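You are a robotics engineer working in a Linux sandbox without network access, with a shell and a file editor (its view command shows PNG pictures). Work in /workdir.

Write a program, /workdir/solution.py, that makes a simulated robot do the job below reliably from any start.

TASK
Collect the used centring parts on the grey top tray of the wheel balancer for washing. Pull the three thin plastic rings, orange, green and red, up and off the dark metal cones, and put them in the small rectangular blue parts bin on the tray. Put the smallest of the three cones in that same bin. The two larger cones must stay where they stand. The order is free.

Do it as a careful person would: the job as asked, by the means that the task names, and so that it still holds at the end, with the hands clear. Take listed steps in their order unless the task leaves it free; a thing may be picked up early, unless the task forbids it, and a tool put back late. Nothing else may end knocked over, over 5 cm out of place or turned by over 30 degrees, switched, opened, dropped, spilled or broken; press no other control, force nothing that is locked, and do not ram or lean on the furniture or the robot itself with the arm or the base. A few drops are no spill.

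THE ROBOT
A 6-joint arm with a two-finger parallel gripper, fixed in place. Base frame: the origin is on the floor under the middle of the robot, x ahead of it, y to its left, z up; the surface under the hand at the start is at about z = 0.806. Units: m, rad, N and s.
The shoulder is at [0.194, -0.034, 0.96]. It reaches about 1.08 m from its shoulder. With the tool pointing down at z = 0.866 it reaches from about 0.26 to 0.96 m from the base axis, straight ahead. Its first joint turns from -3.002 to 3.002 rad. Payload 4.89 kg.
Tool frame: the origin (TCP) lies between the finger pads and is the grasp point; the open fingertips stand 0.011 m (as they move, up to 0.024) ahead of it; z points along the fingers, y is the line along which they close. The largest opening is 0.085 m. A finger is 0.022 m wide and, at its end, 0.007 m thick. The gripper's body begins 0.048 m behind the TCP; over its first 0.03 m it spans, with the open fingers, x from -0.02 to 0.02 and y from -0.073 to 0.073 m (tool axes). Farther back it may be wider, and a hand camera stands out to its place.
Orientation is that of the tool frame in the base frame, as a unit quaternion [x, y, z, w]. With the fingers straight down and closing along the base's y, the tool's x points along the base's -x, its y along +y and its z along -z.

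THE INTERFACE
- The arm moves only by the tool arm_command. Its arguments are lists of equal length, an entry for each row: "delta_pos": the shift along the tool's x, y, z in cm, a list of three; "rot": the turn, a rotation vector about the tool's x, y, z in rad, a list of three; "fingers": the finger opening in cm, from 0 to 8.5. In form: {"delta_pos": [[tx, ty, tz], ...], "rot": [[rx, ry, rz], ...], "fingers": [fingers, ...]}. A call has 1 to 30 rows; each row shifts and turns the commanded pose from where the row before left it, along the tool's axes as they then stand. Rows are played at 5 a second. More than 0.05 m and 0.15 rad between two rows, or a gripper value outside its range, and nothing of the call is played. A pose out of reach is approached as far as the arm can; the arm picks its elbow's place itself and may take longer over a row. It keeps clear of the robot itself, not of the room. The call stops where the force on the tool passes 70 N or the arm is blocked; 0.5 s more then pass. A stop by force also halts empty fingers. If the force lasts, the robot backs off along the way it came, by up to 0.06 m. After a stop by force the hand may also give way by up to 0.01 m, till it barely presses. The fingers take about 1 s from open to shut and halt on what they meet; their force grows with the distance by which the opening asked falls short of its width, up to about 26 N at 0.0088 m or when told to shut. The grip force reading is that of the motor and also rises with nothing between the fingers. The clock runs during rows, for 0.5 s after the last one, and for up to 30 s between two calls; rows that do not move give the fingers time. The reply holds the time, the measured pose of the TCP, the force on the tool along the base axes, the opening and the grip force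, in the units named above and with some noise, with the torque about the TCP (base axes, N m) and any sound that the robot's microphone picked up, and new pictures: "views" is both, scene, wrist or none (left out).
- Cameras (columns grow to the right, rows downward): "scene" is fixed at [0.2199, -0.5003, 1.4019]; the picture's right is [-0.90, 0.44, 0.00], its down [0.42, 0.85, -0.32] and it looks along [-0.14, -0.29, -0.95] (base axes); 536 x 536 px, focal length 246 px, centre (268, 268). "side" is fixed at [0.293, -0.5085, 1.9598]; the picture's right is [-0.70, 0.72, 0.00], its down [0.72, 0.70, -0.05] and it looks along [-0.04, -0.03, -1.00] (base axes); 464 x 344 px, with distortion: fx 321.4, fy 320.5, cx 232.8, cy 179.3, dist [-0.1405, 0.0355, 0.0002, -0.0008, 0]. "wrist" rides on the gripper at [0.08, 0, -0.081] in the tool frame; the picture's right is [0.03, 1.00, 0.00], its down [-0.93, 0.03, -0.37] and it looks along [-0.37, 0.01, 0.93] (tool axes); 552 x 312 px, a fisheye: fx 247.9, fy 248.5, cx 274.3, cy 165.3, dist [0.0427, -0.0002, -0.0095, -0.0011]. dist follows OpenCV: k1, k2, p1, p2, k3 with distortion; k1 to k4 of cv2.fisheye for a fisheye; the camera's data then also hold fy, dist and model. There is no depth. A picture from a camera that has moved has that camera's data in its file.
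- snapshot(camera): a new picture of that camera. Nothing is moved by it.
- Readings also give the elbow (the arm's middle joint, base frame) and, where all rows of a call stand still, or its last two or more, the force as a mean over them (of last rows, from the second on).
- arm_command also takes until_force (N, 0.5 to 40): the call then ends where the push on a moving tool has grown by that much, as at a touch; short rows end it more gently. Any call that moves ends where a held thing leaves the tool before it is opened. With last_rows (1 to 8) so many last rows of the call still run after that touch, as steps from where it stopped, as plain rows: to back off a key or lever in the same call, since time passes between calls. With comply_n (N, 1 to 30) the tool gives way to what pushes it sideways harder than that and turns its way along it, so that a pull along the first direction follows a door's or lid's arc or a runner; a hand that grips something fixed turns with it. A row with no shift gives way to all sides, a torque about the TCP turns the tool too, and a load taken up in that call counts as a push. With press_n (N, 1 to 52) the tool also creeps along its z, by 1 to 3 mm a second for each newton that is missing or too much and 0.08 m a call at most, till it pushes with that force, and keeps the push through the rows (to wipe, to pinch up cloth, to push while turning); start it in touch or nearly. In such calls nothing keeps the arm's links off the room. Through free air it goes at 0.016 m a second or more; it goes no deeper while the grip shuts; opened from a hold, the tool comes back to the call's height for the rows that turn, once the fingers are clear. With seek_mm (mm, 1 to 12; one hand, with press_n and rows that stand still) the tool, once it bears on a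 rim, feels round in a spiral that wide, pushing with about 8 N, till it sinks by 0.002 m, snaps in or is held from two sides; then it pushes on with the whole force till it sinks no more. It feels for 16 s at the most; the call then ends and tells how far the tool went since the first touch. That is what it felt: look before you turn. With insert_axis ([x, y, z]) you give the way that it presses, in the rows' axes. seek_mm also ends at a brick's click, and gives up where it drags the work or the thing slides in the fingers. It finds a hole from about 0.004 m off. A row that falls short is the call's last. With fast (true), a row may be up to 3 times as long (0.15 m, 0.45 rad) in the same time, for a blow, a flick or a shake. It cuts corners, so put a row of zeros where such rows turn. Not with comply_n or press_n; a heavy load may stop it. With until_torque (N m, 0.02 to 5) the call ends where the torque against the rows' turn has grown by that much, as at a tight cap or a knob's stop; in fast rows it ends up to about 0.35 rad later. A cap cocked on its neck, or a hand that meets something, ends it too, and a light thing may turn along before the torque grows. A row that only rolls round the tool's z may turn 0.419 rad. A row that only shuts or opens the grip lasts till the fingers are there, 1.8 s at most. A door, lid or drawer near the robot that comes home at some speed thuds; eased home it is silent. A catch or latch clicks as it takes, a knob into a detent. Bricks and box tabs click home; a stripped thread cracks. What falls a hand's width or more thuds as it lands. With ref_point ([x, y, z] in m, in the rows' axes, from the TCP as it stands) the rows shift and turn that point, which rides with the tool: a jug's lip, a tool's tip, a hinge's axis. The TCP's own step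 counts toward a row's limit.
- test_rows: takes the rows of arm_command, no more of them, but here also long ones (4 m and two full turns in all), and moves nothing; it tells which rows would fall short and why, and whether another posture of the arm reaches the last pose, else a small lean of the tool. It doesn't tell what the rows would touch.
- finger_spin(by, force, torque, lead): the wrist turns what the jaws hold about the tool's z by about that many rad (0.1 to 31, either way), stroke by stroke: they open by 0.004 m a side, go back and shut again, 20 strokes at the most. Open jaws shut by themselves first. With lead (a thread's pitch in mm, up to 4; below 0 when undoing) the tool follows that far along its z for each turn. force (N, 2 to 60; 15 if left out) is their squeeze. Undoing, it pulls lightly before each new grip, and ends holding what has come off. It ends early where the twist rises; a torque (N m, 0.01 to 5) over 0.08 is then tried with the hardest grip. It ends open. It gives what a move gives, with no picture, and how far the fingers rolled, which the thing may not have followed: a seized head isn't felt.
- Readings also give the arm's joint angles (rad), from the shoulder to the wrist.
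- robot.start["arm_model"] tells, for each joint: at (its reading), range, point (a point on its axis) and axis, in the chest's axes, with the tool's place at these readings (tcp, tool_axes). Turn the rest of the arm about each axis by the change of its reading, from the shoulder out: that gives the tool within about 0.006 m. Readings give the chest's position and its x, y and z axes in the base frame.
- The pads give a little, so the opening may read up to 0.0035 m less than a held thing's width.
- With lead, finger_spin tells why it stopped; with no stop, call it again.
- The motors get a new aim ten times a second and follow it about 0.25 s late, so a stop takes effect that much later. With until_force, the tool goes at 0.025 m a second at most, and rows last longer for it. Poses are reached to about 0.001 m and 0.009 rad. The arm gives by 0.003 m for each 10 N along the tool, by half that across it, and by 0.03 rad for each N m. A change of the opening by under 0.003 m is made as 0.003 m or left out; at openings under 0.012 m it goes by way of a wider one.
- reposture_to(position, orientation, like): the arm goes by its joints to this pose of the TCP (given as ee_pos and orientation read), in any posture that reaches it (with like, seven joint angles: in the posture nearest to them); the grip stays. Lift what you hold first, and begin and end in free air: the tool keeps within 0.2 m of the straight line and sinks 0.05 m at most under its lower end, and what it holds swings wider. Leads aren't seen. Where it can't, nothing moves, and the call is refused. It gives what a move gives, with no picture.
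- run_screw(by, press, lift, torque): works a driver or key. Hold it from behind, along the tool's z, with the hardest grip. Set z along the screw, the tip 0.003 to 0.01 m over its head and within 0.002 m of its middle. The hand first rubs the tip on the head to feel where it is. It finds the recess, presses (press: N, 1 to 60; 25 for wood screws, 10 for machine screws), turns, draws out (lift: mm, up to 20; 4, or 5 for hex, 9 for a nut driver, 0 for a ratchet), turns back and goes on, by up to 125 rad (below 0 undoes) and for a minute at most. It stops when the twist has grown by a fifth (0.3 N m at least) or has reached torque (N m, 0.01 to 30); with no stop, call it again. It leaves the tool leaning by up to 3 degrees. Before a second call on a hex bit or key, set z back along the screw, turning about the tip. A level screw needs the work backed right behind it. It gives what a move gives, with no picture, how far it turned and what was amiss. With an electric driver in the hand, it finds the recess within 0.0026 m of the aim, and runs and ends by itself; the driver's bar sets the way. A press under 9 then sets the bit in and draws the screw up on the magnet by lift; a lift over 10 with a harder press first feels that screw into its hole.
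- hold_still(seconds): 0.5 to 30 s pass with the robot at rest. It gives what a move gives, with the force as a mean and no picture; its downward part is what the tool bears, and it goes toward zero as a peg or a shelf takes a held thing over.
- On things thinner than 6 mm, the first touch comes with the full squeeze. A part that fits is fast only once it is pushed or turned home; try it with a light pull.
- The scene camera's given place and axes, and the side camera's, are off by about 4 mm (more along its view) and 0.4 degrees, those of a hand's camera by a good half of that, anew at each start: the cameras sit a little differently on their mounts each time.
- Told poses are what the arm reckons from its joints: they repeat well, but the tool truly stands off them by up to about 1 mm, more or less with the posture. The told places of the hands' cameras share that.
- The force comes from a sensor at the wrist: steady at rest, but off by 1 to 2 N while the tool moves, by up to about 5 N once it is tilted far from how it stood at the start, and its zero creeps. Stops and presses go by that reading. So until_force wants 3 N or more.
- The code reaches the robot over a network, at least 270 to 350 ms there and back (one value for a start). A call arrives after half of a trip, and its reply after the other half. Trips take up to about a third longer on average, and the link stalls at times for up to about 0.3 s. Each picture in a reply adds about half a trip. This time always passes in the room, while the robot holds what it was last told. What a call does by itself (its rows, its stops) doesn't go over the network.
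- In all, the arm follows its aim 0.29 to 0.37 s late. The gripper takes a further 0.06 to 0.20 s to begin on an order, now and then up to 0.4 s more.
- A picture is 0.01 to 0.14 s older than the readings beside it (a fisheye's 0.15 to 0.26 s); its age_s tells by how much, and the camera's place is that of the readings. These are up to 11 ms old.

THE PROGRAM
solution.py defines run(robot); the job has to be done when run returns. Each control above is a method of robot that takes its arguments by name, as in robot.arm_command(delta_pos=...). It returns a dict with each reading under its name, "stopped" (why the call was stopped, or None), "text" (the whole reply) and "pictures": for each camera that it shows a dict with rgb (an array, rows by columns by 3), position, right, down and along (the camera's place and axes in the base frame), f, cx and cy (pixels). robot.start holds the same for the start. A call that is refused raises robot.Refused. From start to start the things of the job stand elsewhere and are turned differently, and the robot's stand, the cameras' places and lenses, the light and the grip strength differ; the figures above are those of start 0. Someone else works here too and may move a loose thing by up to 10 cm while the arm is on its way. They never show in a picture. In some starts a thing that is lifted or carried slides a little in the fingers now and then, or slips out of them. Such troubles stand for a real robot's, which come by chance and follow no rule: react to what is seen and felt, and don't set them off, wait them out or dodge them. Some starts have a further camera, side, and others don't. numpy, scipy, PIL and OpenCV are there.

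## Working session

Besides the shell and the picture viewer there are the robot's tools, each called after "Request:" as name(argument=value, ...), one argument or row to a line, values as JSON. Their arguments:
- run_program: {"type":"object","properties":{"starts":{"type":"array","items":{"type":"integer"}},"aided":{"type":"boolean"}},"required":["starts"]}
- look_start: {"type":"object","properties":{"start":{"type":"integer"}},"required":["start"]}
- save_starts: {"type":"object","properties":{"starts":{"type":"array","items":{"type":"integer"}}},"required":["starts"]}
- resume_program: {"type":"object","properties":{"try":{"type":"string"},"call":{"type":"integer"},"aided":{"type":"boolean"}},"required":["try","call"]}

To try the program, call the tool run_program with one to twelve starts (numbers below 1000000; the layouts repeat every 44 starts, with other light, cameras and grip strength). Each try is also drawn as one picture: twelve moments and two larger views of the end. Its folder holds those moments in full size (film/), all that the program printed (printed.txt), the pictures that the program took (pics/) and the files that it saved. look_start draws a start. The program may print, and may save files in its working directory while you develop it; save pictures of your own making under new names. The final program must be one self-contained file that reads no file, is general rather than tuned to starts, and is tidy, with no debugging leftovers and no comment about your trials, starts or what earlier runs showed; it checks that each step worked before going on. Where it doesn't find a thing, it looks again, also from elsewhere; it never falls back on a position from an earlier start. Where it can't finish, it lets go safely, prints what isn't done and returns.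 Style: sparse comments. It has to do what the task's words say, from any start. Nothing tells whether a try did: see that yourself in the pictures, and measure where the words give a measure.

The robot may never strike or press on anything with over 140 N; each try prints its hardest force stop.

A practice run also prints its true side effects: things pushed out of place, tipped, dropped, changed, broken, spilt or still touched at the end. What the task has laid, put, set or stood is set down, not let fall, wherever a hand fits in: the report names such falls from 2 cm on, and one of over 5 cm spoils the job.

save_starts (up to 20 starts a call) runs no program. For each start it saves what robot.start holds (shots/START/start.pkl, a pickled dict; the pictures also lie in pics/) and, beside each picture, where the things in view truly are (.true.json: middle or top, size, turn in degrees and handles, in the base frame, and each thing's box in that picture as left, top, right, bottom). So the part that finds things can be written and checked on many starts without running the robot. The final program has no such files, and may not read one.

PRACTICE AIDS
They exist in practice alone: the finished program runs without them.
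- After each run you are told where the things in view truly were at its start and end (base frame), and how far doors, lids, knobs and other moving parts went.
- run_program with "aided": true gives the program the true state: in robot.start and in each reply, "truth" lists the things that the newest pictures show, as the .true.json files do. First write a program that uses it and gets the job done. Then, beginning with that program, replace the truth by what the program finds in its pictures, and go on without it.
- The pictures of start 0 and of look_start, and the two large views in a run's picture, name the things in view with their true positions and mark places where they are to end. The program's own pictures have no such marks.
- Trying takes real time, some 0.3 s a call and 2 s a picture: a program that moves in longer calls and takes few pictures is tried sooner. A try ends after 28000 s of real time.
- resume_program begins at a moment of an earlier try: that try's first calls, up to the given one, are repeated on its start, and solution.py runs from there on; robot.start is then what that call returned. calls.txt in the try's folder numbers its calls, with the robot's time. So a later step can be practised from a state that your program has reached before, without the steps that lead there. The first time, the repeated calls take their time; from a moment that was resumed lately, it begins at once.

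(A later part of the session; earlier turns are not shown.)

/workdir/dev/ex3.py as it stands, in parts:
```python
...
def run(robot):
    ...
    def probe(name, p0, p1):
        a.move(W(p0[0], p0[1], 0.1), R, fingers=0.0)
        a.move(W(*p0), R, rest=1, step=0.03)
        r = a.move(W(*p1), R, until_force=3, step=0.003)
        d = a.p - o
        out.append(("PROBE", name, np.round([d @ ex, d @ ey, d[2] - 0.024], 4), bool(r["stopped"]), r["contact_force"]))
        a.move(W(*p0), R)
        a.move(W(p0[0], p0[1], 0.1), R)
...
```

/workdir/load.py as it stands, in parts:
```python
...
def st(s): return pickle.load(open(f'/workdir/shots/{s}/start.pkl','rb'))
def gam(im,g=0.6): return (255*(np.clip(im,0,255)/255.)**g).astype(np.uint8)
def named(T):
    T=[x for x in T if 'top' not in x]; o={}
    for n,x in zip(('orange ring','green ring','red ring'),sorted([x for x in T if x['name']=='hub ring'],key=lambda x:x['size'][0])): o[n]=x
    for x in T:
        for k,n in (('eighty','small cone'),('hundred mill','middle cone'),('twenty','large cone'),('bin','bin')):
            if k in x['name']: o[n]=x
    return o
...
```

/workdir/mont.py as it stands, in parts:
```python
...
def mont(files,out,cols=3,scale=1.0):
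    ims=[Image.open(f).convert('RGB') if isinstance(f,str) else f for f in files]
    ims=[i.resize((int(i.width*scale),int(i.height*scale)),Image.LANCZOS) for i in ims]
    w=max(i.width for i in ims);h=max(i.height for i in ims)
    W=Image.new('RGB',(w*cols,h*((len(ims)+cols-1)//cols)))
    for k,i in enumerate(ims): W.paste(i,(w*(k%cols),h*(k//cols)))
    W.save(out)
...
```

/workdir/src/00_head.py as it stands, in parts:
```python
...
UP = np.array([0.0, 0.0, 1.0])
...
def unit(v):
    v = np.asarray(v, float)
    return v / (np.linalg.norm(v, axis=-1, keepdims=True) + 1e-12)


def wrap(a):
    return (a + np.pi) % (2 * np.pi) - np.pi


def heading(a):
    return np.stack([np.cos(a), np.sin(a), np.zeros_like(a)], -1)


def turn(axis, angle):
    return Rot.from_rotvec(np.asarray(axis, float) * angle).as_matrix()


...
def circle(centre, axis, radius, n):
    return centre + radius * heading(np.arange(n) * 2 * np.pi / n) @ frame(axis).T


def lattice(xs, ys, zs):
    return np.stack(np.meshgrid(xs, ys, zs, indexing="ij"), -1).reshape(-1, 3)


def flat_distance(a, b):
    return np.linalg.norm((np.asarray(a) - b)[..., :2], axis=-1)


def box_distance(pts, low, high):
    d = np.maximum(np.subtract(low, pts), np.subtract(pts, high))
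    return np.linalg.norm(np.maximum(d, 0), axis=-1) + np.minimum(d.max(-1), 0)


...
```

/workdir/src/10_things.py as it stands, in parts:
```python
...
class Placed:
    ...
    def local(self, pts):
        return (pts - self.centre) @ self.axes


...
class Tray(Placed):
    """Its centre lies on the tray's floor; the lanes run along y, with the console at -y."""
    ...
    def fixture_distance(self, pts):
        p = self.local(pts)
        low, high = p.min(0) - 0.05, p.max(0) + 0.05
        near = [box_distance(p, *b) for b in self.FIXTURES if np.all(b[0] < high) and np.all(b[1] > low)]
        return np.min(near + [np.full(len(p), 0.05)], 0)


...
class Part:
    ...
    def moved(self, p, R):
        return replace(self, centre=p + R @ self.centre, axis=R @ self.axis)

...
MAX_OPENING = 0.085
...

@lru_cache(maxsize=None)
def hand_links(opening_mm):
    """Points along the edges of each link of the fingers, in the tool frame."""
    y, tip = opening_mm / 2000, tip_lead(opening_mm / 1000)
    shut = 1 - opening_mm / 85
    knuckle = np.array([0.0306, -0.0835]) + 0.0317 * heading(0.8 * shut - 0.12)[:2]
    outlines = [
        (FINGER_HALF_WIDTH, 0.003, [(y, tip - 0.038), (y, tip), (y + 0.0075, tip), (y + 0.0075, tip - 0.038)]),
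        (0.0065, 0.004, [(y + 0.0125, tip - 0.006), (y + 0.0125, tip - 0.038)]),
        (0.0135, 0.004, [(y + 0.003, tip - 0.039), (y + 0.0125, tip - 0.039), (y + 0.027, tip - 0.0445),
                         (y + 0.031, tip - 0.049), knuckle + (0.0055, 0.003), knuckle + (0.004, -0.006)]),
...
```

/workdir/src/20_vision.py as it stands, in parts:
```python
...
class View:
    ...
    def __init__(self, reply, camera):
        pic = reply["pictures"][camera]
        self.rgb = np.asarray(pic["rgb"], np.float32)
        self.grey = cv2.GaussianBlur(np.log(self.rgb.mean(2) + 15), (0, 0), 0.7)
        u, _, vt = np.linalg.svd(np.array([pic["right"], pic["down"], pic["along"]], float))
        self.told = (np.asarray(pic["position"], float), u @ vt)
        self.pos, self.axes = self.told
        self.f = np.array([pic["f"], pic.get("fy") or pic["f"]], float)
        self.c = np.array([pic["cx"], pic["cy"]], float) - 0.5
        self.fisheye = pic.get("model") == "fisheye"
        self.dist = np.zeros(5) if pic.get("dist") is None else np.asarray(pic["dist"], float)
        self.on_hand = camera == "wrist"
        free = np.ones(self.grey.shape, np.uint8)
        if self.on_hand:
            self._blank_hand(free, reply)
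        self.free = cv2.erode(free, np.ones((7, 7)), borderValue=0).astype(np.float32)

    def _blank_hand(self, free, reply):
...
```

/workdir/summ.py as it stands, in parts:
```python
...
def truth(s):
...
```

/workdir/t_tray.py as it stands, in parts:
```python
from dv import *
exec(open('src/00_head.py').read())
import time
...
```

```bash
cd /workdir && cat load.py t_coarse.py summ.py summ2.py mont.py dev/kin.py dev/mot0.py; cat solution.py
```

```text
import glob,os,sys,pickle,json,time
os.chdir('/workdir')
from summ import truth
from mont import mont
from PIL import Image
for f in sorted(glob.glob('/workdir/src/*.py')): exec(compile(open(f).read(),f,'exec'))
np.set_printoptions(precision=4,suppress=True,linewidth=200)
def st(s): return pickle.load(open(f'/workdir/shots/{s}/start.pkl','rb'))
def gam(im,g=0.6): return (255*(np.clip(im,0,255)/255.)**g).astype(np.uint8)
def named(T):
    T=[x for x in T if 'top' not in x]; o={}
    for n,x in zip(('orange ring','green ring','red ring'),sorted([x for x in T if x['name']=='hub ring'],key=lambda x:x['size'][0])): o[n]=x
    for x in T:
        for k,n in (('eighty','small cone'),('hundred mill','middle cone'),('twenty','large cone'),('bin','bin')):
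            if k in x['name']: o[n]=x
    return o
HUES={'orange ring':(11.5,50),'red ring':(-25,11.5),'green ring':(90,170),'bin':(200,245)}
from load import *
cams=sys.argv[1].split(',')
for s in map(int,sys.argv[2:]):
    S=st(s); T=named(truth(s)); t0=time.time()
    V=[View(S,c) for c in cams]
    tray=find_tray([v for v in V if not v.on_hand]); t1=time.time()
    if tray is None: print(s,'NO TRAY'); continue
    for v in V: v.read_colours(tray)
    o=f'{s:2d} '
    for n in RING_RADII:
        sp=colour_spots(V,tray,HUES[n],0.03,1e-4)
        if not sp: o+=f'{n[:3]} MISSING '; continue
        r=fit_ring(n,Part.ring(n,sp[0],UP,RING_RADII[n]),V,HUES[n],any_way=True,trust=(0.02,5,0.002))
        o+=f"{n[:3]} {1e3*flat_distance(sp[0],T[n]['centre']):3.0f} {1e3*np.linalg.norm(r.centre-T[n]['centre']):3.0f} " if r else 'nofit '
    t2=time.time(); C=find_cones(V,tray); t3=time.time()
    for n in CONE_RADII: o+=f"| {n[:3]} {C[n][0]:.2f} {1e3*flat_distance(C[n][1].centre,T[n]['centre']):3.0f} " if n in C else f'| {n[:3]} MISSING  '
    sp=colour_spots(V,tray,HUES['bin'],0.05,2e-3)
    if sp:
        b,sc=fit_bin(Bin(sp[0]-0.03*UP,0),V,HUES['bin'],any_way=True)
        o+=f"| bin {sc:.2f} {1e3*flat_distance(b.centre,T['bin']['centre']):3.0f} {np.degrees(wrap(b.yaw-np.radians(T['bin']['yaw']))):4.0f} {b.scale/T['bin']['size'][1]*0.16:.2f}"
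    print(o,f'  t {t1-t0:.1f} {t2-t1:.1f} {t3-t2:.1f} {time.time()-t3:.1f}')
import json,pickle,glob,sys
import numpy as np
def truth(s):
    th={}
    for c in ('scene','side','wrist'):
        try: t=json.load(open(f'shots/{s}/pics/000_{c}.true.json'))['things']
        except FileNotFoundError: continue
        for x in t:
            k=(x['name'],tuple(x.get('centre',x.get('top'))))
            th[k]=x
    return list(th.values())
if __name__=='__main__':
  for s in map(int,sys.argv[1:]):
    st=pickle.load(open(f'shots/{s}/start.pkl','rb'))
    print('==',s,st['ee_pos'],st['orientation'],{c:(np.round(p['position'],2).tolist(),p['rgb'].shape[:2],round(p['f']),p.get('model')) for c,p in st['pictures'].items()})
    for x in sorted(truth(s),key=lambda x:x['name']):
        if 'wide' in x['name'] or 'top' in x: continue
        print('   ',x['name'][:18],x['centre'],x.get('size'),x.get('yaw'),x.get('tilt'),x.get('foot_top_z'))
from summ import *
for s in map(int,sys.argv[1:]):
    st=pickle.load(open(f'shots/{s}/start.pkl','rb'))
    T=[x for x in truth(s) if 'top' not in x]
    rings=sorted([x for x in T if x['name']=='hub ring'],key=lambda x:x['size'][0])
    cones=sorted([x for x in T if 'cone' in x['name']],key=lambda x:x['size'][0])
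    b=[x for x in T if 'bin' in x['name']]
    sh=[x for x in T if 'shaft' in x['name']]
    o=f"{s:3d} {'S' if 'side' in st['pictures'] else '-'} "
    for r,c in zip(rings,cones):
        o+=f"| t{r['tilt']:3d} h{(r['centre'][2]-c['foot_top_z'][0])*1e3:3.0f} d{np.linalg.norm(np.subtract(r['centre'],c['centre'])[:2])*1e3:3.0f} R{np.linalg.norm(r['centre'][:2]):.2f} D{r['size'][0]*1e3:.0f}"
    o+=f" | cone R{np.linalg.norm(cones[0]['centre'][:2]):.2f} {cones[0]['size'][0]} bin R{np.linalg.norm(b[0]['centre'][:2]):.2f} {b[0]['size'][0]}  n{len(rings)}{len(cones)}"
    if sh: o+=f" ax{np.degrees(np.arctan2(sh[0]['axis'][1],sh[0]['axis'][0])):.0f}"
    o+=' '+str({x['name'] for x in T if not any(k in x['name'] for k in ('ring','bin','wide'))} or '')
    print(o)
import sys
from PIL import Image
def mont(files,out,cols=3,scale=1.0):
    ims=[Image.open(f).convert('RGB') if isinstance(f,str) else f for f in files]
    ims=[i.resize((int(i.width*scale),int(i.height*scale)),Image.LANCZOS) for i in ims]
    w=max(i.width for i in ims);h=max(i.height for i in ims)
    W=Image.new('RGB',(w*cols,h*((len(ims)+cols-1)//cols)))
    for k,i in enumerate(ims): W.paste(i,(w*(k%cols),h*(k//cols)))
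    W.save(out)
if __name__=='__main__': mont(sys.argv[4:],sys.argv[1],int(sys.argv[2]),float(sys.argv[3]))
import numpy as np
from scipy.spatial.transform import Rotation as Rot

UP = np.array([0.0, 0.0, 1.0])


def unit(v):
    v = np.asarray(v, float)
    return v / (np.linalg.norm(v, axis=-1, keepdims=True) + 1e-12)


def wrap(a):
    return (a + np.pi) % (2 * np.pi) - np.pi


class Kinematics:
    """Closed-form kinematics of the arm, elbow up, with lengths from the arm's own model."""

    def __init__(self, start):
        model = start["arm_model"]
        keep = [0, 1, 3, 4, 5, 6]
        pts = np.array(model["point"])[keep]
        side = np.array(model["axis"][1])
        planar = lambda d: np.linalg.norm(d - side * (d @ side))
        self.base = pts[0] + start["chest position"]
        self.limits = np.array(model["range"])[keep]
        self.upper = planar(pts[2] - pts[1])
        self.fore = planar(pts[3] - pts[2])
        self.offset = (pts[4] - pts[0]) @ side
        tool_z = np.array(model["tool_axes"][2])
        self.hand = (np.array(model["tcp"]) - pts[4]) @ tool_z
        self.wrist = np.linalg.norm(np.array(model["tcp"]) - self.hand * tool_z - pts[4])

    def chain(self, q):
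        """Elbow, the three wrist points, the TCP and the tool's axes."""
        u = np.array([np.cos(q[0]), np.sin(q[0]), 0.0])
        v = np.array([-u[1], u[0], 0.0])
        elbow = self.base + self.upper * (np.sin(q[1]) * u + np.cos(q[1]) * UP)
        w1 = elbow + self.fore * (np.sin(q[1] + q[2]) * u + np.cos(q[1] + q[2]) * UP)
        pitch = q[1] + q[2] - q[3]
        a = np.cos(pitch) * u - np.sin(pitch) * UP
        b = np.cross(a, v)
        z = -np.cos(q[4]) * v * -1 - np.sin(q[4]) * b
        c = np.cross(z, -a)
        x = -np.cos(q[5]) * a + np.sin(q[5]) * c
        w2 = w1 + self.offset * v
        w3 = w2 + self.wrist * a
        return np.array([elbow, w1, w2, w3, w3 + self.hand * z]), np.column_stack([x, np.cross(z, x), z])

    def solve(self, p, R, roll=None):
        """Joint angles for a pose, or None where it is out of reach."""
        z = R[:, 2]
        w = p - self.hand * z - self.base
        rho = np.hypot(w[0], w[1])
        if rho < self.offset + 0.03:
            return None
        q0 = np.arctan2(w[1], w[0]) - np.arcsin(self.offset / rho)
        u = np.array([np.cos(q0), np.sin(q0), 0.0])
        v = np.array([-u[1], u[0], 0.0])
        pitch = np.arctan2(-(z @ u), -z[2])
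        a = np.cos(pitch) * u - np.sin(pitch) * UP
        q4 = np.arccos(np.clip(z @ v, -1, 1))
        q5 = np.arctan2(R[:, 0] @ np.cross(z, -a), -(R[:, 0] @ a))
        d = w - self.wrist * a
        r, h = d @ u, d[2]
        cos = (r * r + h * h - self.upper ** 2 - self.fore ** 2) / (2 * self.upper * self.fore)
        if abs(cos) > 1:
            return None
        q2 = np.arccos(cos)
        q1 = np.arctan2(r, h) - np.arctan2(self.fore * np.sin(q2), self.upper + self.fore * cos)
        return np.array([q0, q1, q2, q1 + q2 - pitch, q4, q5])

def frame(z, x):
    z = unit(z)
    x = unit(np.asarray(x, float) - z * (np.asarray(x, float) @ z))
    return np.column_stack([x, np.cross(z, x), z])


class Arm:
    def __init__(self, robot):
        self.robot = robot
        self.kin = Kinematics(robot.start)
        self.take(robot.start)
        self.fingers = 0.085

    def take(self, r):
        self.r = r
        self.p = np.array(r["ee_pos"], float)
        self.R = Rot.from_quat(r["orientation"]).as_matrix()
        return r

    def move(self, p, R=None, fingers=None, step=0.045, turn=0.14, rest=0, **kw):
        R = self.R if R is None else R
        if fingers is not None:
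            self.fingers = fingers
        p = np.asarray(p, float)
        rv = Rot.from_matrix(self.R.T @ R).as_rotvec()
        n = int(max(1, np.ceil(np.linalg.norm(p - self.p) / step), np.ceil(np.linalg.norm(rv) / turn)))
        rows = []
        Rk = self.R
        for k in range(n):
            rows.append((100 * Rk.T @ (p - self.p) / n, rv / n))
            Rk = Rk @ Rot.from_rotvec(rv / n).as_matrix()
        rows += [(np.zeros(3), np.zeros(3))] * rest
        views = kw.pop("views", "none")
        for i in range(0, len(rows), 30):
            part = rows[i:i + 30]
            r = self.take(self.robot.arm_command(delta_pos=[a.tolist() for a, b in part], rot=[b.tolist() for a, b in part],
                          fingers=[100 * self.fingers] * len(part), views=views if i + 30 >= len(rows) else "none", **kw))
            if r["stopped"]:
                break
        print("move", np.round(p, 4), "err mm", np.round(1e3 * (self.p - p), 1), "rad", np.round(Rot.from_matrix(self.R @ R.T).as_rotvec(), 4),
              "F", r["contact_force"], "w", r["width"], r["grip_force"], r["stopped"], r["clock"])
        return r
import numpy as np
from scipy.spatial.transform import Rotation as Rot

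UP = np.array([0.0, 0.0, 1.0])


def unit(v):
    v = np.asarray(v, float)
    return v / (np.linalg.norm(v, axis=-1, keepdims=True) + 1e-12)


def wrap(a):
    return (a + np.pi) % (2 * np.pi) - np.pi


class Kinematics:
    """Closed-form kinematics of the arm, elbow up, with lengths from the arm's own model."""

    def __init__(self, start):
        model = start["arm_model"]
        keep = [0, 1, 3, 4, 5, 6]
        pts = np.array(model["point"])[keep]
        side = np.array(model["axis"][1])
        planar = lambda d: np.linalg.norm(d - side * (d @ side))
        self.base = pts[0] + start["chest position"]
        self.limits = np.array(model["range"])[keep]
        self.upper = planar(pts[2] - pts[1])
        self.fore = planar(pts[3] - pts[2])
        self.offset = (pts[4] - pts[0]) @ side
        tool_z = np.array(model["tool_axes"][2])
        self.hand = (np.array(model["tcp"]) - pts[4]) @ tool_z
        self.wrist = np.linalg.norm(np.array(model["tcp"]) - self.hand * tool_z - pts[4])

    def chain(self, q):
        """Elbow, the three wrist points, the TCP and the tool's axes."""
        u = np.array([np.cos(q[0]), np.sin(q[0]), 0.0])
        v = np.array([-u[1], u[0], 0.0])
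        elbow = self.base + self.upper * (np.sin(q[1]) * u + np.cos(q[1]) * UP)
        w1 = elbow + self.fore * (np.sin(q[1] + q[2]) * u + np.cos(q[1] + q[2]) * UP)
        pitch = q[1] + q[2] - q[3]
        a = np.cos(pitch) * u - np.sin(pitch) * UP
        b = np.cross(a, v)
        z = -np.cos(q[4]) * v * -1 - np.sin(q[4]) * b
        c = np.cross(z, -a)
        x = -np.cos(q[5]) * a + np.sin(q[5]) * c
        w2 = w1 + self.offset * v
        w3 = w2 + self.wrist * a
        return np.array([elbow, w1, w2, w3, w3 + self.hand * z]), np.column_stack([x, np.cross(z, x), z])

    def solve(self, p, R, roll=None):
        """Joint angles for a pose, or None where it is out of reach."""
        z = R[:, 2]
        w = p - self.hand * z - self.base
        rho = np.hypot(w[0], w[1])
        if rho < self.offset + 0.03:
            return None
        q0 = np.arctan2(w[1], w[0]) - np.arcsin(self.offset / rho)
        u = np.array([np.cos(q0), np.sin(q0), 0.0])
        v = np.array([-u[1], u[0], 0.0])
        pitch = np.arctan2(-(z @ u), -z[2])
        a = np.cos(pitch) * u - np.sin(pitch) * UP
        q4 = np.arccos(np.clip(z @ v, -1, 1))
        q5 = np.arctan2(R[:, 0] @ np.cross(z, -a), -(R[:, 0] @ a))
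        d = w - self.wrist * a
        r, h = d @ u, d[2]
        cos = (r * r + h * h - self.upper ** 2 - self.fore ** 2) / (2 * self.upper * self.fore)
        if abs(cos) > 1:
            return None
        q2 = np.arccos(cos)
        q1 = np.arctan2(r, h) - np.arctan2(self.fore * np.sin(q2), self.upper + self.fore * cos)
        return np.array([q0, q1, q2, q1 + q2 - pitch, q4, q5])

def frame(z, x):
    z = unit(z)
    x = unit(np.asarray(x, float) - z * (np.asarray(x, float) @ z))
    return np.column_stack([x, np.cross(z, x), z])


class Arm:
    def __init__(self, robot):
        self.robot = robot
        self.kin = Kinematics(robot.start)
        self.take(robot.start)
        self.fingers = 0.085

    def take(self, r):
        self.r = r
        self.p = np.array(r["ee_pos"], float)
        self.R = Rot.from_quat(r["orientation"]).as_matrix()
        return r

    def move(self, p, R=None, fingers=None, step=0.045, turn=0.14, rest=0, **kw):
        R = self.R if R is None else R
        if fingers is not None:
            self.fingers = fingers
        p = np.asarray(p, float)
        rv = Rot.from_matrix(self.R.T @ R).as_rotvec()
        n = int(max(1, np.ceil(np.linalg.norm(p - self.p) / step), np.ceil(np.linalg.norm(rv) / turn)))
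        rows = []
        Rk = self.R
        for k in range(n):
            rows.append((100 * Rk.T @ (p - self.p) / n, rv / n))
            Rk = Rk @ Rot.from_rotvec(rv / n).as_matrix()
        rows += [(np.zeros(3), np.zeros(3))] * rest
        views = kw.pop("views", "none")
        for i in range(0, len(rows), 30):
            part = rows[i:i + 30]
            r = self.take(self.robot.arm_command(delta_pos=[a.tolist() for a, b in part], rot=[b.tolist() for a, b in part],
                          fingers=[100 * self.fingers] * len(part), views=views if i + 30 >= len(rows) else "none", **kw))
            if r["stopped"]:
                break
        print("move", np.round(p, 4), "err mm", np.round(1e3 * (self.p - p), 1), "rad", np.round(Rot.from_matrix(self.R @ R.T).as_rotvec(), 4),
              "F", r["contact_force"], "w", r["width"], r["grip_force"], r["stopped"], r["clock"])
        return r

import pickle
def run(robot):
    a = Arm(robot)
    log = []
    cam = robot.start["pictures"]["scene"]
    a.move([0.3, -0.65, 1.05], frame([0.2, -0.6, -1], [-1, 0, 0]))
    z = unit([0.25, -1, -0.05])
    p = cam["position"] + [0, 0, -0.25] + 0.06 * z
    for x, f in (([-1, 0, 0], 0.085), ([0, 0, -1], 0.085), ([0, 0, -1], 0.03), ([0, 0, -1], 0.0), ([-1, 0, 0], 0.0), ([0, 0, 1], 0.0)):
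        log.append(a.move(p, frame(z, np.array(x) + [-0.15, 0, 0] if x[2] == 1 else x), fingers=f, rest=6, views="both"))
    pickle.dump(log, open("log.pkl", "wb"))
```

```bash
cd /workdir && python3 - <<'E'
s=open('src/20_vision.py').read()
s=s.replace("""        self.free = cv2.erode(free, np.ones((7, 7)), borderValue=0).astype(np.float32)
""","""        self.plain = self.free = cv2.erode(free, np.ones((7, 7)), borderValue=0).astype(np.float32)
""")
open('src/20_vision.py','w').write(s)
E
(python3 t_coarse.py scene $(seq 0 19) > o1.txt 2>&1 &  python3 t_coarse.py scene,side $(seq 0 19) > o2.txt 2>&1; wait); cat o1.txt o2.txt
```

```text
 0 ora   1  38 red   6   9 gre   5   3 | sma 0.83   6 | mid 0.61   3 | lar 0.46   7 | bin 0.98  12    0 1.02   t 1.0 0.4 0.6 0.2
 1 ora  12  14 red  15   8 gre   5  10 | sma 0.72   5 | mid 0.73   3 | lar 0.45   7 | bin 0.96   5    1 1.03   t 1.0 0.5 0.6 0.2
 2 ora  11  43 red  21  14 gre   7  25 | sma 0.89   8 | mid 0.69   7 | lar MISSING  | bin 0.97   9    0 1.06   t 1.1 0.7 0.6 0.2
 3 ora   4  44 red   7   8 gre   4  20 | sma 0.93   1 | mid 0.94   3 | lar 0.59   9 | bin 0.99   3   -0 1.03   t 1.0 0.6 0.6 0.2
 4 ora   4  40 red   6   7 gre  11  38 | sma 0.87   1 | mid 0.96   5 | lar 0.62  12 | bin 0.99   7   -0 1.01   t 1.0 0.6 0.7 0.1
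 5 ora  11  51 red   6   4 gre   5   4 | sma 0.84   6 | mid 0.48   4 | lar 0.53   3 | bin 0.97  11   -1 1.01   t 1.0 0.4 0.5 0.1
 6 ora  32  54 red  14   8 gre  26  48 | sma 0.98 495 | mid 0.49 251 | lar MISSING  | bin 0.86  14   87 1.02   t 1.0 0.5 0.6 0.1
 7 ora   5  40 red  15   7 gre   2   5 | sma 0.86   2 | mid MISSING  | lar 0.71 325 | bin 0.98   1    1 1.04   t 0.9 0.7 0.6 0.1
 8 ora   8  21 red   2  18 gre   9  33 | sma 0.53 378 | mid 0.83  18 | lar 0.40  23 | bin 0.97  18   -0 1.04   t 1.0 0.5 0.6 0.1
 9 ora  10  25 red  21  17 gre  17  16 | sma 0.73  10 | mid 0.67  14 | lar 0.63  15 | bin 0.98  12    0 1.04   t 1.0 0.4 0.6 0.1
10 ora   4  42 red   9  10 gre  13  26 | sma 0.73   5 | mid 0.73   8 | lar 0.48  14 | bin 0.98   6    0 1.04   t 0.9 0.5 0.6 0.1
11 ora   6  26 red  12   3 gre   4  10 | sma 0.89   1 | mid 0.55   9 | lar 0.45 196 | bin 0.99   9    1 1.02   t 1.0 0.4 0.6 0.1
12 ora   5  15 red  11   7 gre   6  35 | sma 0.87   5 | mid 0.87   7 | lar 0.64  14 | bin 0.81  20  -81 1.03   t 1.1 0.4 0.6 0.1
13 ora  17  51 red  10  10 gre   9  41 | sma 0.76   7 | mid 0.87   4 | lar 0.57   5 | bin 0.99   5   -1 0.99   t 1.0 0.7 0.5 0.1
14 ora  44  63 red   4  16 gre  67  76 | sma 0.83  24 | mid MISSING  | lar 0.48 453 | bin 0.90  10    0 0.97   t 1.0 0.6 0.7 0.1
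15 ora   5  21 red  15   6 gre  18  16 | sma 0.85   4 | mid MISSING  | lar MISSING  | bin 0.96   9   -0 1.04   t 1.0 0.7 0.6 0.2
16 ora   2  34 red  39  29 gre  23  24 | sma 0.83  13 | mid 0.59  11 | lar 0.45  24 | bin 0.97  13    0 1.04   t 1.1 0.4 0.6 0.1
17 ora   9   3 red   2  13 gre   8  10 | sma 0.66 721 | mid 0.67  10 | lar 0.50  15 | bin 0.98   9    0 1.01   t 1.0 0.6 0.6 0.2
18 ora  14   8 red   7  13 gre   6   7 | sma 0.48 646 | mid 0.58   9 | lar 0.58   7 | bin 0.98   6   -1 1.04   t 1.0 0.5 0.6 0.2
19 ora   6  35 red  38  31 gre   7  27 | sma 0.98  10 | mid 0.85   8 | lar 0.52  19 | bin 0.98   4   -1 1.05   t 1.1 0.6 0.6 0.1
 0 ora   6  48 red   8   9 gre   0  11 | sma 0.70   1 | mid 0.58   3 | lar 0.45   5 | bin 0.93   9   -1 1.02   t 1.2 1.0 1.0 0.3
 1 ora   8  11 red  10   7 gre   7   9 | sma 0.66   6 | mid 0.69   6 | lar 0.50   6 | bin 0.96   4    0 1.04   t 1.1 0.8 1.0 0.2
 2 ora   4  10 red  10  14 gre   6  12 | sma 0.82   4 | mid 0.60   4 | lar 0.43   2 | bin 0.93   4   -0 1.05   t 1.0 0.9 0.9 0.2
 3 ora   9   4 red   5   5 gre   4  10 | sma 0.92   1 | mid 0.87   2 | lar 0.52   3 | bin 0.95   6   -1 1.02   t 1.0 0.8 1.0 0.2
 4 ora  10   2 red   6  12 gre   4   9 | sma 0.84   1 | mid 0.93   3 | lar 0.55   9 | bin 0.93   4   -1 1.01   t 1.2 0.8 1.0 0.2
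 5 ora   8   5 red   5  11 gre   4  25 | sma 0.79   3 | mid 0.53   3 | lar 0.53   2 | bin 0.93   5   -1 1.02   t 1.0 0.8 1.1 0.2
 6 ora  20   5 red  10   4 gre  21  13 | sma 0.91   4 | mid 0.84   3 | lar 0.44   5 | bin 0.89   1   -0 0.98   t 1.1 0.9 1.2 0.3
 7 ora  10  12 red  16  17 gre   5  14 | sma 0.83   1 | mid MISSING  | lar 0.67   7 | bin 0.96   1    0 1.03   t 1.1 0.9 1.1 0.2
 8 ora   8  21 red   4  21 gre   2  20 | sma 0.29  19 | mid 0.55  17 | lar 0.34   2 | bin 0.87  15  180 1.01   t 1.2 0.8 1.2 0.2
 9 ora   2  34 red  11  12 gre   5   9 | sma 0.60   9 | mid 0.52  10 | lar 0.43   4 | bin 0.94   8    0 1.03   t 1.0 0.9 1.0 0.2
10 ora   4   6 red   6  17 gre   8   6 | sma 0.61 203 | mid 0.67 275 | lar 0.45   5 | bin 0.91   0   -0 1.02   t 1.1 0.8 0.9 0.2
11 ora   0   1 red  10  11 gre   3  11 | sma 0.86   1 | mid MISSING  | lar 0.59 249 | bin 0.97   8   -0 1.03   t 1.0 0.7 1.2 0.3
12 ora   5   7 red   2  18 gre   9  18 | sma 0.74   5 | mid 0.74   2 | lar 0.51   4 | bin 0.91   1    1 1.02   t 1.0 0.9 1.0 0.2
13 ora  13  15 red   7  13 gre   4  13 | sma 0.79   7 | mid 0.90   4 | lar 0.57   5 | bin 0.98   5   -1 1.01   t 1.1 0.6 0.7 0.2
14 ora  28  15 red   4  20 gre  49  16 | sma 0.64   7 | mid 0.65   5 | lar 0.35   6 | bin 0.91   8   -2 1.01   t 1.1 0.8 0.9 0.2
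15 ora   8   5 red  21  13 gre  14  12 | sma 0.76   6 | mid 0.49   2 | lar 0.39   8 | bin 0.90   4    4 1.04   t 1.0 0.7 1.0 0.2
16 ora   8  15 red  25  13 gre  14  11 | sma 0.60 161 | mid 0.48   9 | lar 0.39   4 | bin 0.89  10   -1 1.05   t 1.0 0.7 0.9 0.2
17 ora   8  16 red   3  22 gre   6  17 | sma 0.56 630 | mid 0.53   7 | lar 0.45   9 | bin 0.96   2 -180 1.05   t 1.0 0.6 0.9 0.1
18 ora   7  13 red   5  15 gre   4   7 | sma 0.48 646 | mid 0.51   7 | lar 0.52   6 | bin 0.93   2   -0 1.03   t 1.0 0.6 0.8 0.1
19 ora   2   7 red  20  14 gre  11  11 | sma 0.90   5 | mid 0.81   5 | lar 0.48   8 | bin 0.97   5    0 1.04   t 1.0 0.6 0.9 0.2
```

View /workdir/start0/pics/000_scene.png

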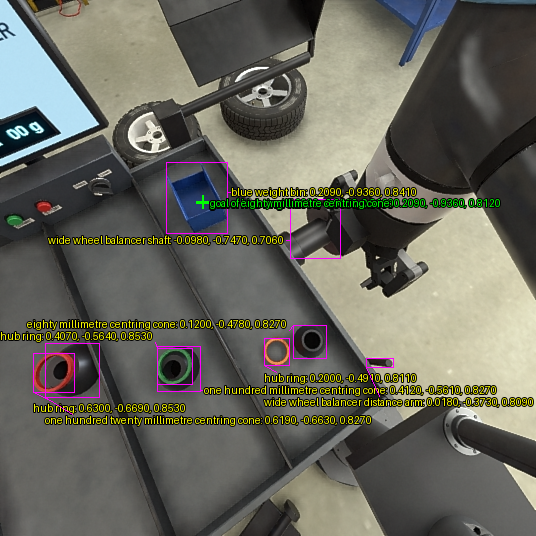

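```bash
cd /workdir && cat > t_lay.py <<'E'
from load import *
tr=pickle.load(open('tray0.pkl','rb'))
for s in range(44):
    T=named(truth(s)); x,y,yaw=tr[s]; t=Tray(np.array([x,y,0.81]),yaw); S=st(s)
    f=lambda p:'%5.2f %5.2f'%tuple(t.local(np.array(p))[:2])
    print('%2d'%s,'rob',f([0.06,0,0]),'ee',f(S['ee_pos']),'%.2f'%S['ee_pos'][2],'|',' | '.join(f(T[n]['centre']) for n in ('bin','small cone','middle cone','large cone')), '| %.0f'%np.degrees(wrap(np.radians(T['bin']['yaw'])-np.arctan2(T['bin']['centre'][1],T['bin']['centre'][0]-.06))))
E
python3 t_lay.py
```

```text
 0 rob -0.34  0.71 ee -0.39  0.15 1.09 | -0.27 -0.23 | -0.32  0.23 | -0.04  0.12 |  0.16  0.00 | 81
 1 rob  0.64  0.06 ee  0.17 -0.11 1.21 | -0.26 -0.08 | -0.23  0.32 | -0.02  0.17 |  0.31 -0.12 | -13
 2 rob -0.37  0.71 ee -0.01  0.40 1.11 | -0.28 -0.22 | -0.19  0.09 | -0.07 -0.07 |  0.30  0.15 | 74
 3 rob -0.44  0.65 ee -0.53 -0.13 1.07 | -0.27 -0.26 | -0.22  0.17 | -0.00  0.13 |  0.27  0.19 | -179
 4 rob -0.45  0.65 ee -0.63 -0.12 1.07 | -0.25 -0.15 | -0.32  0.28 | -0.03  0.14 |  0.21  0.15 | -91
 5 rob -0.34  0.72 ee -0.33  0.19 1.15 | -0.30 -0.20 | -0.30  0.04 | -0.03 -0.07 |  0.25  0.23 | -84
 6 rob  0.63 -0.07 ee  0.23 -0.24 1.12 | -0.23 -0.19 | -0.24  0.20 |  0.02 -0.21 |  0.25 -0.16 | -15
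 7 rob -0.42  0.75 ee -0.54 -0.03 1.08 | -0.27 -0.08 | -0.20  0.23 | -0.06  0.27 |  0.25  0.18 | 176
 8 rob -0.35  0.71 ee -0.14  0.23 1.17 | -0.24 -0.14 | -0.18  0.17 |  0.02  0.23 |  0.24  0.14 | 157
 9 rob -0.40  0.74 ee -0.34  0.24 1.09 | -0.26 -0.20 | -0.32  0.12 |  0.01  0.05 |  0.20 -0.02 | 165
10 rob -0.31  0.72 ee -0.19  0.32 1.18 | -0.23  0.01 | -0.32  0.19 | -0.06  0.12 |  0.31  0.12 | 96
11 rob -0.41  0.66 ee -0.45  0.09 1.18 | -0.26 -0.29 | -0.25  0.23 |  0.03  0.10 |  0.25  0.19 | -25
12 rob -0.30  0.65 ee -0.32  0.19 1.15 | -0.28 -0.20 | -0.23  0.28 | -0.09  0.19 |  0.29 -0.04 | -171
13 rob -0.33  0.69 ee  0.05  0.53 1.11 | -0.21  0.16 | -0.26  0.35 | -0.07  0.17 |  0.27  0.24 | -101
14 rob -0.32  0.63 ee  0.07  0.40 1.14 | -0.28 -0.15 | -0.19  0.23 |  0.03 -0.15 |  0.19 -0.07 | 178
15 rob -0.46  0.60 ee -0.05  0.49 1.19 | -0.24 -0.19 | -0.33 -0.03 | -0.03  0.33 |  0.29  0.34 | 142
16 rob -0.25  0.70 ee -0.51  0.24 1.18 | -0.27 -0.14 | -0.20  0.34 | -0.01  0.09 |  0.26  0.06 | -16
17 rob -0.37  0.67 ee -0.10  0.36 1.18 | -0.29 -0.13 | -0.21  0.34 | -0.05 -0.05 |  0.29  0.27 | -70
18 rob -0.37  0.71 ee -0.34  0.28 1.13 | -0.28  0.05 | -0.20  0.30 |  0.16  0.09 |  0.21  0.32 | 56
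19 rob -0.44  0.65 ee -0.71 -0.09 1.11 | -0.25 -0.15 | -0.25  0.13 |  0.02  0.07 |  0.28  0.24 | -51
20 rob -0.40  0.71 ee -0.36  0.16 1.15 | -0.21 -0.30 | -0.27  0.32 |  0.01  0.24 |  0.25  0.14 | -96
21 rob -0.39  0.67 ee -0.13  0.34 1.19 | -0.27 -0.24 | -0.23  0.12 |  0.03  0.32 |  0.25  0.01 | 86
22 rob -0.38  0.71 ee -0.32  0.16 1.13 | -0.21 -0.23 | -0.28 -0.02 | -0.05  0.26 |  0.20  0.03 | 76
23 rob -0.41  0.66 ee -0.32  0.21 1.18 | -0.28 -0.09 | -0.22  0.04 | -0.08 -0.00 |  0.20  0.30 | 6
24 rob -0.38  0.67 ee  0.08  0.45 1.17 | -0.29 -0.19 | -0.30  0.15 | -0.04  0.34 |  0.24  0.33 | 65
25 rob -0.56  0.63 ee -0.28  0.17 1.11 | -0.27 -0.08 | -0.33  0.17 | -0.03  0.26 |  0.21  0.22 | 145
26 rob -0.43  0.63 ee  0.04  0.29 1.11 | -0.30  0.01 | -0.20  0.20 | -0.08  0.15 |  0.28  0.13 | 66
27 rob -0.36  0.68 ee -0.05  0.28 1.09 | -0.24 -0.29 | -0.25 -0.16 |  0.04  0.10 |  0.24  0.19 | -8
28 rob -0.34  0.70 ee -0.21  0.21 1.15 | -0.25 -0.13 | -0.31  0.09 |  0.17 -0.02 |  0.31  0.20 | -137
29 rob -0.37  0.74 ee -0.01  0.33 1.15 | -0.27 -0.06 | -0.30  0.14 |  0.05  0.11 |  0.25  0.28 | -150
30 rob -0.36  0.74 ee -0.21  0.31 1.19 | -0.26 -0.16 | -0.25  0.14 |  0.04  0.19 |  0.25  0.09 | 94
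31 rob -0.35  0.71 ee -0.40  0.19 1.09 | -0.24  0.05 | -0.30  0.32 | -0.05  0.31 |  0.21  0.20 | -114
32 rob -0.37  0.66 ee -0.30  0.11 1.12 | -0.24 -0.12 | -0.28  0.32 |  0.05  0.01 |  0.21  0.20 | -14
33 rob -0.36  0.65 ee  0.06  0.35 1.10 | -0.28 -0.02 | -0.22  0.27 |  0.01  0.10 |  0.29  0.28 | 121
34 rob -0.38  0.67 ee -0.45 -0.12 1.07 | -0.24 -0.26 | -0.24  0.26 | -0.05  0.07 |  0.17  0.18 | -95
35 rob -0.40  0.70 ee -0.03  0.49 1.13 | -0.31 -0.15 | -0.26  0.13 | -0.03 -0.11 |  0.20  0.01 | 83
36 rob -0.39  0.69 ee -0.52  0.17 1.19 | -0.27 -0.15 | -0.22  0.07 |  0.03 -0.14 |  0.23  0.26 | -171
37 rob -0.33  0.74 ee -0.41  0.17 1.09 | -0.25 -0.21 | -0.19  0.03 | -0.06  0.09 |  0.28  0.21 | 144
38 rob -0.44  0.66 ee -0.37  0.12 1.16 | -0.24 -0.22 | -0.23 -0.05 | -0.02  0.16 |  0.28 -0.03 | 60
39 rob -0.41  0.68 ee -0.13  0.19 1.14 | -0.26 -0.09 | -0.30  0.13 |  0.03  0.19 |  0.21  0.28 | -66
40 rob -0.44  0.73 ee -0.36  0.19 1.17 | -0.26 -0.19 | -0.22  0.17 | -0.04  0.07 |  0.21  0.14 | -142
41 rob -0.37  0.67 ee -0.14  0.29 1.12 | -0.25 -0.26 | -0.31  0.09 |  0.04  0.03 |  0.25  0.03 | 154
42 rob -0.36  0.73 ee  0.06  0.74 1.23 | -0.28 -0.29 | -0.28 -0.11 | -0.07  0.07 |  0.23  0.18 | -47
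43 rob -0.40  0.72 ee -0.76  0.01 1.12 | -0.28 -0.18 | -0.31  0.16 | -0.06 -0.00 |  0.22  0.14 | -133
```

```bash
cd /workdir && python3 - <<'E'
from load import *
L=pickle.load(open('runs/005_start0/log.pkl','rb'))
ims=[Image.fromarray(gam(r['pictures']['wrist']['rgb'],0.8)) for r in L if r['pictures'] and 'wrist' in r['pictures']]
print(len(ims))
mont(ims[:9],'pics/m.png',3,0.8)
E
```

```text
15
```

View /workdir/pics/m.png

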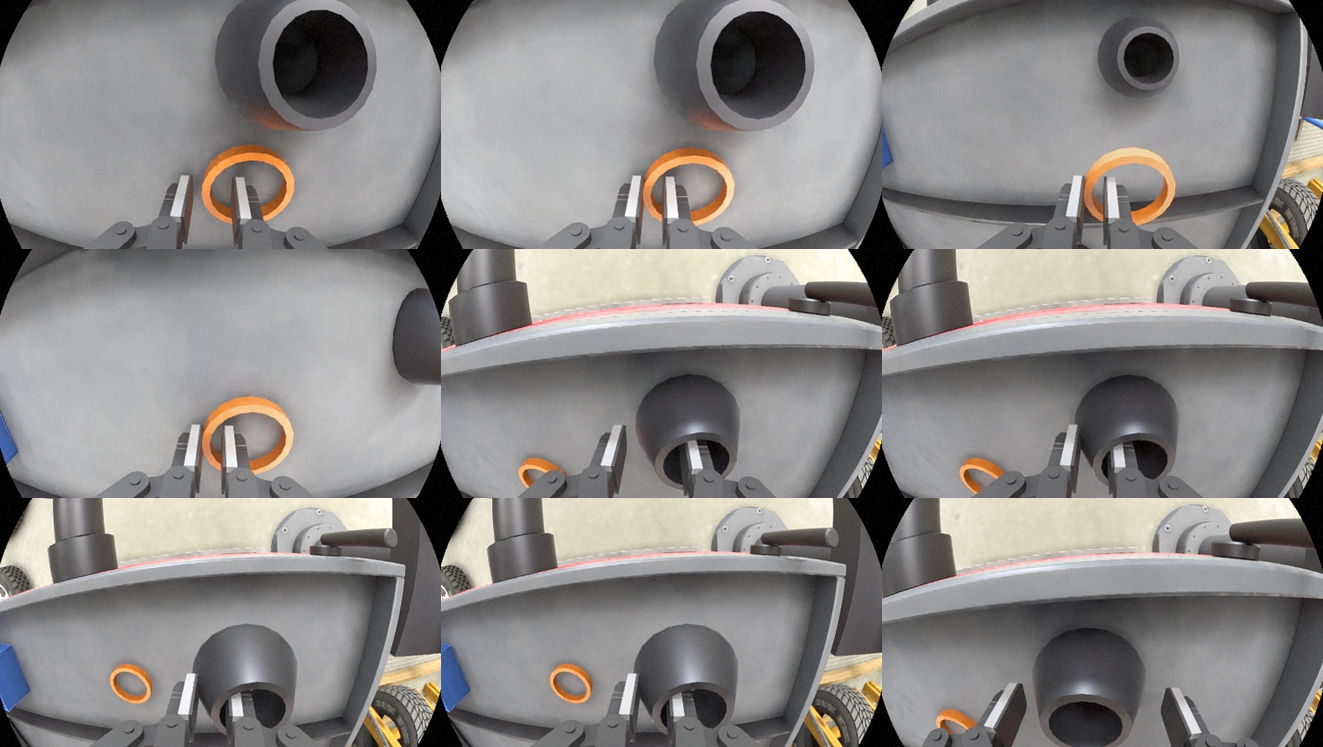

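```bash
cd /workdir && python3 - <<'E'
s=open('src/10_things.py').read()
a=s.index("@lru_cache(maxsize=None)\ndef hand_points_mm")
s=s[:a]+'''@lru_cache(maxsize=None)
def hand_shape(opening_mm):
    """Points on the whole hand, in the tool frame, and the room that each wants around it."""
    palm = lattice([-0.015, 0.015], np.linspace(-0.02, 0.02, 5), [-0.049])
    camera = lattice([0.062, 0.074, 0.087, 0.1], [-0.014, 0, 0.014], [-0.08, -0.112])
    body = [circle(np.array([0, 0, z]), UP, 0.04, 16) for z in (-0.098, -0.13, -0.16)]
    groups = hand_links(opening_mm) + [palm, camera] + body
    room = [0] * 4 + [0.001] * 4 + [0.003] + [0.01] * 4
    return np.vstack(groups), np.repeat(room, [len(g) for g in groups])
'''
s=s.replace('''        low, high = p.min(0) - 0.05, p.max(0) + 0.05
        near = [box_distance(p, *b) for b in self.FIXTURES if np.all(b[0] < high) and np.all(b[1] > low)]
        return np.min(near + [np.full(len(p), 0.05)], 0)
''','''        low, high = p.reshape(-1, 3).min(0) - 0.1, p.reshape(-1, 3).max(0) + 0.1
        near = [box_distance(p, *b) for b in self.FIXTURES if np.all(b[0] < high) and np.all(b[1] > low)]
        return np.min(near + [np.full(p.shape[:-1], 0.1)], 0)
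''')
open('src/10_things.py','w').write(s)
s=open('src/00_head.py').read()
s=s.replace('''def lattice(xs, ys, zs):
    return np.stack(np.meshgrid(xs, ys, zs, indexing="ij"), -1).reshape(-1, 3)
''','''def lattice(*values):
    return np.stack(np.meshgrid(*values, indexing="ij"), -1).reshape(-1, len(values))


def dot(a, b):
    return np.sum(a * b, -1)


def excess(value, limit):
    return np.maximum(value - limit, 0)


def mm(length):
    return int(round(1000 * length))
''')
open('src/00_head.py','w').write(s)
E
cat > src/30_arm.py <<'E'


# ---------------------------------------------------------------- arm

@dataclass
class Pose:
    """One pose of the tool, or many along the leading axis."""
    p: np.ndarray
    R: np.ndarray

    @classmethod
    def from_axes(cls, p, y, z):
        return cls(p, np.stack([np.cross(y, z), y, z], -1))

    def __getitem__(self, index):
        return Pose(self.p[index], self.R[index])

    @property
    def lean(self):
        return np.arccos(np.clip(-self.R[..., 2, 2], -1, 1))

    def world(self, pts):
        return pts @ np.swapaxes(self.R, -1, -2) + self.p[..., None, :]

    def shifted(self, by):
        return Pose(self.p + by, self.R)

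    def backed(self, by):
        return self.shifted(-by * self.R[..., 2])

    def carry(self, part):
        return part.moved(self.p, self.R)

    def in_hand(self, part):
        return part.moved(-self.R.T @ self.p, self.R.T)

    def line_to(self, goal, step=0.04):
        """Evenly spaced poses, one for each row of a straight move."""
        spin = Rot.from_matrix(self.R.T @ goal.R).as_rotvec()
        n = int(max(np.linalg.norm(goal.p - self.p) / step, np.linalg.norm(spin) / 0.14)) + 1
        return [Pose(self.p + t * (goal.p - self.p), self.R @ turn(spin, t)) for t in np.arange(1, n + 1) / n]


class Kinematics:
    """The arm's geometry, elbow up, with lengths from the arm's own model."""
    SWING, ROLL, NEAREST = 1.93, 2.95, 0.25

    def __init__(self, start):
        model = start["arm_model"]
        pts, side = np.array(model["point"])[[0, 1, 3, 4, 5]], np.array(model["axis"][1])
        self.base = pts[0] + start["chest position"]
        self.span = sum(np.linalg.norm(np.cross(pts[k + 1] - pts[k], side)) for k in (1, 2)) - 0.007
        self.offset = (pts[4] - pts[0]) @ side
        self.hand = (model["tcp"] - pts[4]) @ model["tool_axes"][2]
        self.wrist = np.linalg.norm(np.cross(model["tcp"] - pts[4], model["tool_axes"][2]))

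    def _wrist(self, p, z):
        """The first joint's angle, the axis of the fifth joint, and the three joints of the wrist."""
        last = p - self.hand * z
        d = last - self.base
        swing = np.arctan2(d[..., 1], d[..., 0]) - np.arcsin(np.clip(self.offset / flat_distance(d, 0), -1, 1))
        side = heading(swing + np.pi / 2)
        out = unit(np.cross(z, side))
        middle = last - self.wrist * out
        return swing, out, np.stack([middle - self.offset * side, middle, last], -2)

    def wrist_points(self, pose):
        return self._wrist(pose.p, pose.R[..., 2])[2]

    def roll(self, pose):
        x, z = pose.R[..., 0], pose.R[..., 2]
        out = self._wrist(pose.p, z)[1]
        return np.arctan2(dot(x, np.cross(out, z)), -dot(x, out))

    def rolled(self, p, z, roll):
        out = self._wrist(p, z)[1]
        x = np.sin(roll)[..., None] * np.cross(out, z) - np.cos(roll)[..., None] * out
        return Pose.from_axes(p, np.cross(z, x), z)

    def strain(self, pose):
        """A cost that grows toward the arm's limits and is infinite beyond them."""
        swing, _, wrist = self._wrist(pose.p, pose.R[..., 2])
        spare = np.stack([(self.span - np.linalg.norm(wrist[..., 0, :] - self.base, axis=-1)) / 0.015,
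                          (flat_distance(wrist[..., 2, :], self.base) - self.NEAREST) / 0.05,
                          (self.SWING - abs(swing)) / 0.05,
                          (self.ROLL - abs(self.roll(pose))) / 0.2])
        return np.where(spare.min(0) < 0, np.inf, 0.15 * np.sum(excess(1, spare) ** 2, 0))

    def within_reach(self, pose):
        """The pose, shifted toward or away from the base as far as the arm needs."""
        wrist = self.wrist_points(pose) - self.base
        far = excess(np.linalg.norm(wrist[..., 0, :], axis=-1), self.span)
        near = excess(self.NEAREST, flat_distance(wrist[..., 2, :], 0))
        return pose.shifted((near - 1.1 * far)[..., None] * unit(wrist[..., 2, :] * [1, 1, 0]))


class Arm:
    """Plays poses as rows, and keeps the commanded pose and the latest readings."""

    def __init__(self, robot):
        self.robot = robot
        self.kin = Kinematics(robot.start)
        self._read(robot.start)
        self.pose, self.opening = self.measured, min(self.width, MAX_OPENING)

    def _read(self, reply):
        self.reply = reply
        self.measured = Pose(np.array(reply["ee_pos"], float), Rot.from_quat(reply["orientation"]).as_matrix())
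        self.width = reply["width"]
        force = reply.get("mean force")
        self.force = np.array(reply["contact_force"] if force is None else force, float)

    def _rows(self, poses):
        pairs = list(zip([self.pose] + poses, poses))
        return dict(delta_pos=[(100 * a.R.T @ (b.p - a.p)).tolist() for a, b in pairs],
                    rot=[Rot.from_matrix(a.R.T @ b.R).as_rotvec().tolist() for a, b in pairs],
                    fingers=[100 * float(self.opening)] * len(poses))

    def play(self, poses, guard=None, picture=False):
        """Goes through the poses; False if the arm was stopped or fell short."""
        poses = poses + poses[-1:] * (2 * picture)
        for k in range(0, len(poses), 30):
            batch = poses[k:k + 30]
            options = {} if guard is None else {"until_force": guard}
            views = "wrist" if picture and k + 30 >= len(poses) else "none"
            self._read(self.robot.arm_command(**self._rows(batch), views=views, **options))
            self.pose = batch[-1]
            twist = Rot.from_matrix(self.pose.R.T @ self.measured.R).magnitude()
            if self.reply["stopped"] or np.linalg.norm(self.pose.p - self.measured.p) > 0.006 or twist > 0.04:
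                self.pose = self.measured
                return False
        return True

    def move(self, goal, step=0.04, **options):
        return self.play(self.pose.line_to(goal, step), **options)

    def feel(self, goal, force=3.5, slow_part=0.02):
        """Goes straight to the goal, slowly at the end; False if a touch ended it."""
        way = goal.p - self.pose.p
        near = goal.shifted(-unit(way) * min(slow_part, np.linalg.norm(way)))
        return self.play(self.pose.line_to(near, 0.012) + near.line_to(goal, 0.002), guard=force)

    def rest(self, rows=3, **options):
        return self.play([self.pose] * rows, **options)

    def grip(self, opening):
        self.opening = opening
        return self.rest(4)
E
cat > dev/probe.py <<'E'

def run(robot):
    import re
    a = Arm(robot); k = a.kin
    o = ''
    for sgn in (-1, 1):
        for r in (0.3, 0.5, 0.8):
            az0 = np.arctan2(*(a.pose.p - k.base)[[1, 0]]) - np.arcsin(k.offset / flat_distance(a.pose.p, k.base))
            if abs(sgn * 1.7 - az0) > 2.5: continue
            sw = np.hstack([np.linspace(np.clip(az0, -1.6, 1.6), sgn * 1.6, 5), sgn * np.linspace(1.7, 2.3, 25)])
            p = k.base * [1, 1, 0] + r * heading(sw + np.arcsin(k.offset / r)) + 0.86 * UP
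            P = k.rolled(p, np.tile(-UP, (30, 1)), np.full(30, k.roll(a.pose)))
            try:
                t = robot.test_rows(**a._rows([P[i] for i in range(30)]))["text"]
            except robot.Refused as e:
                o += ' refused'; continue
            m = re.search(r'rows? (\d+)', t)
            o += f" {r}:{sw[int(m.group(1)) - 1]:.2f}" if m else f' {r}:ok{sgn}'
    for lean in (0, 0.5):
        az = np.clip(az0, -1, 1); rr = np.linspace(0.885, 0.93, 28) + 0.225 * lean
        p = k.base * [1, 1, 0] + np.hstack([0.6, 0.8, rr])[:, None] * heading(az) + 0.84 * UP
        P = k.rolled(p, np.tile(-UP * np.cos(lean) + heading(az) * np.sin(lean), (30, 1)), np.full(30, k.roll(a.pose)))
        t = robot.test_rows(**a._rows([P[i] for i in range(30)]))["text"]
        m = re.search(r'rows? (\d+)', t)
        o += f" span {np.linalg.norm(k.wrist_points(P[int(m.group(1)) - 1])[0] - k.base):.4f}" if m else ' ok'
    print(o, round(k.span, 4), round(float(k.roll(a.pose)), 3), robot.start["joint angles"][6])
E
cat src/*.py dev/probe.py > solution.py
```

```text
(no output)
```

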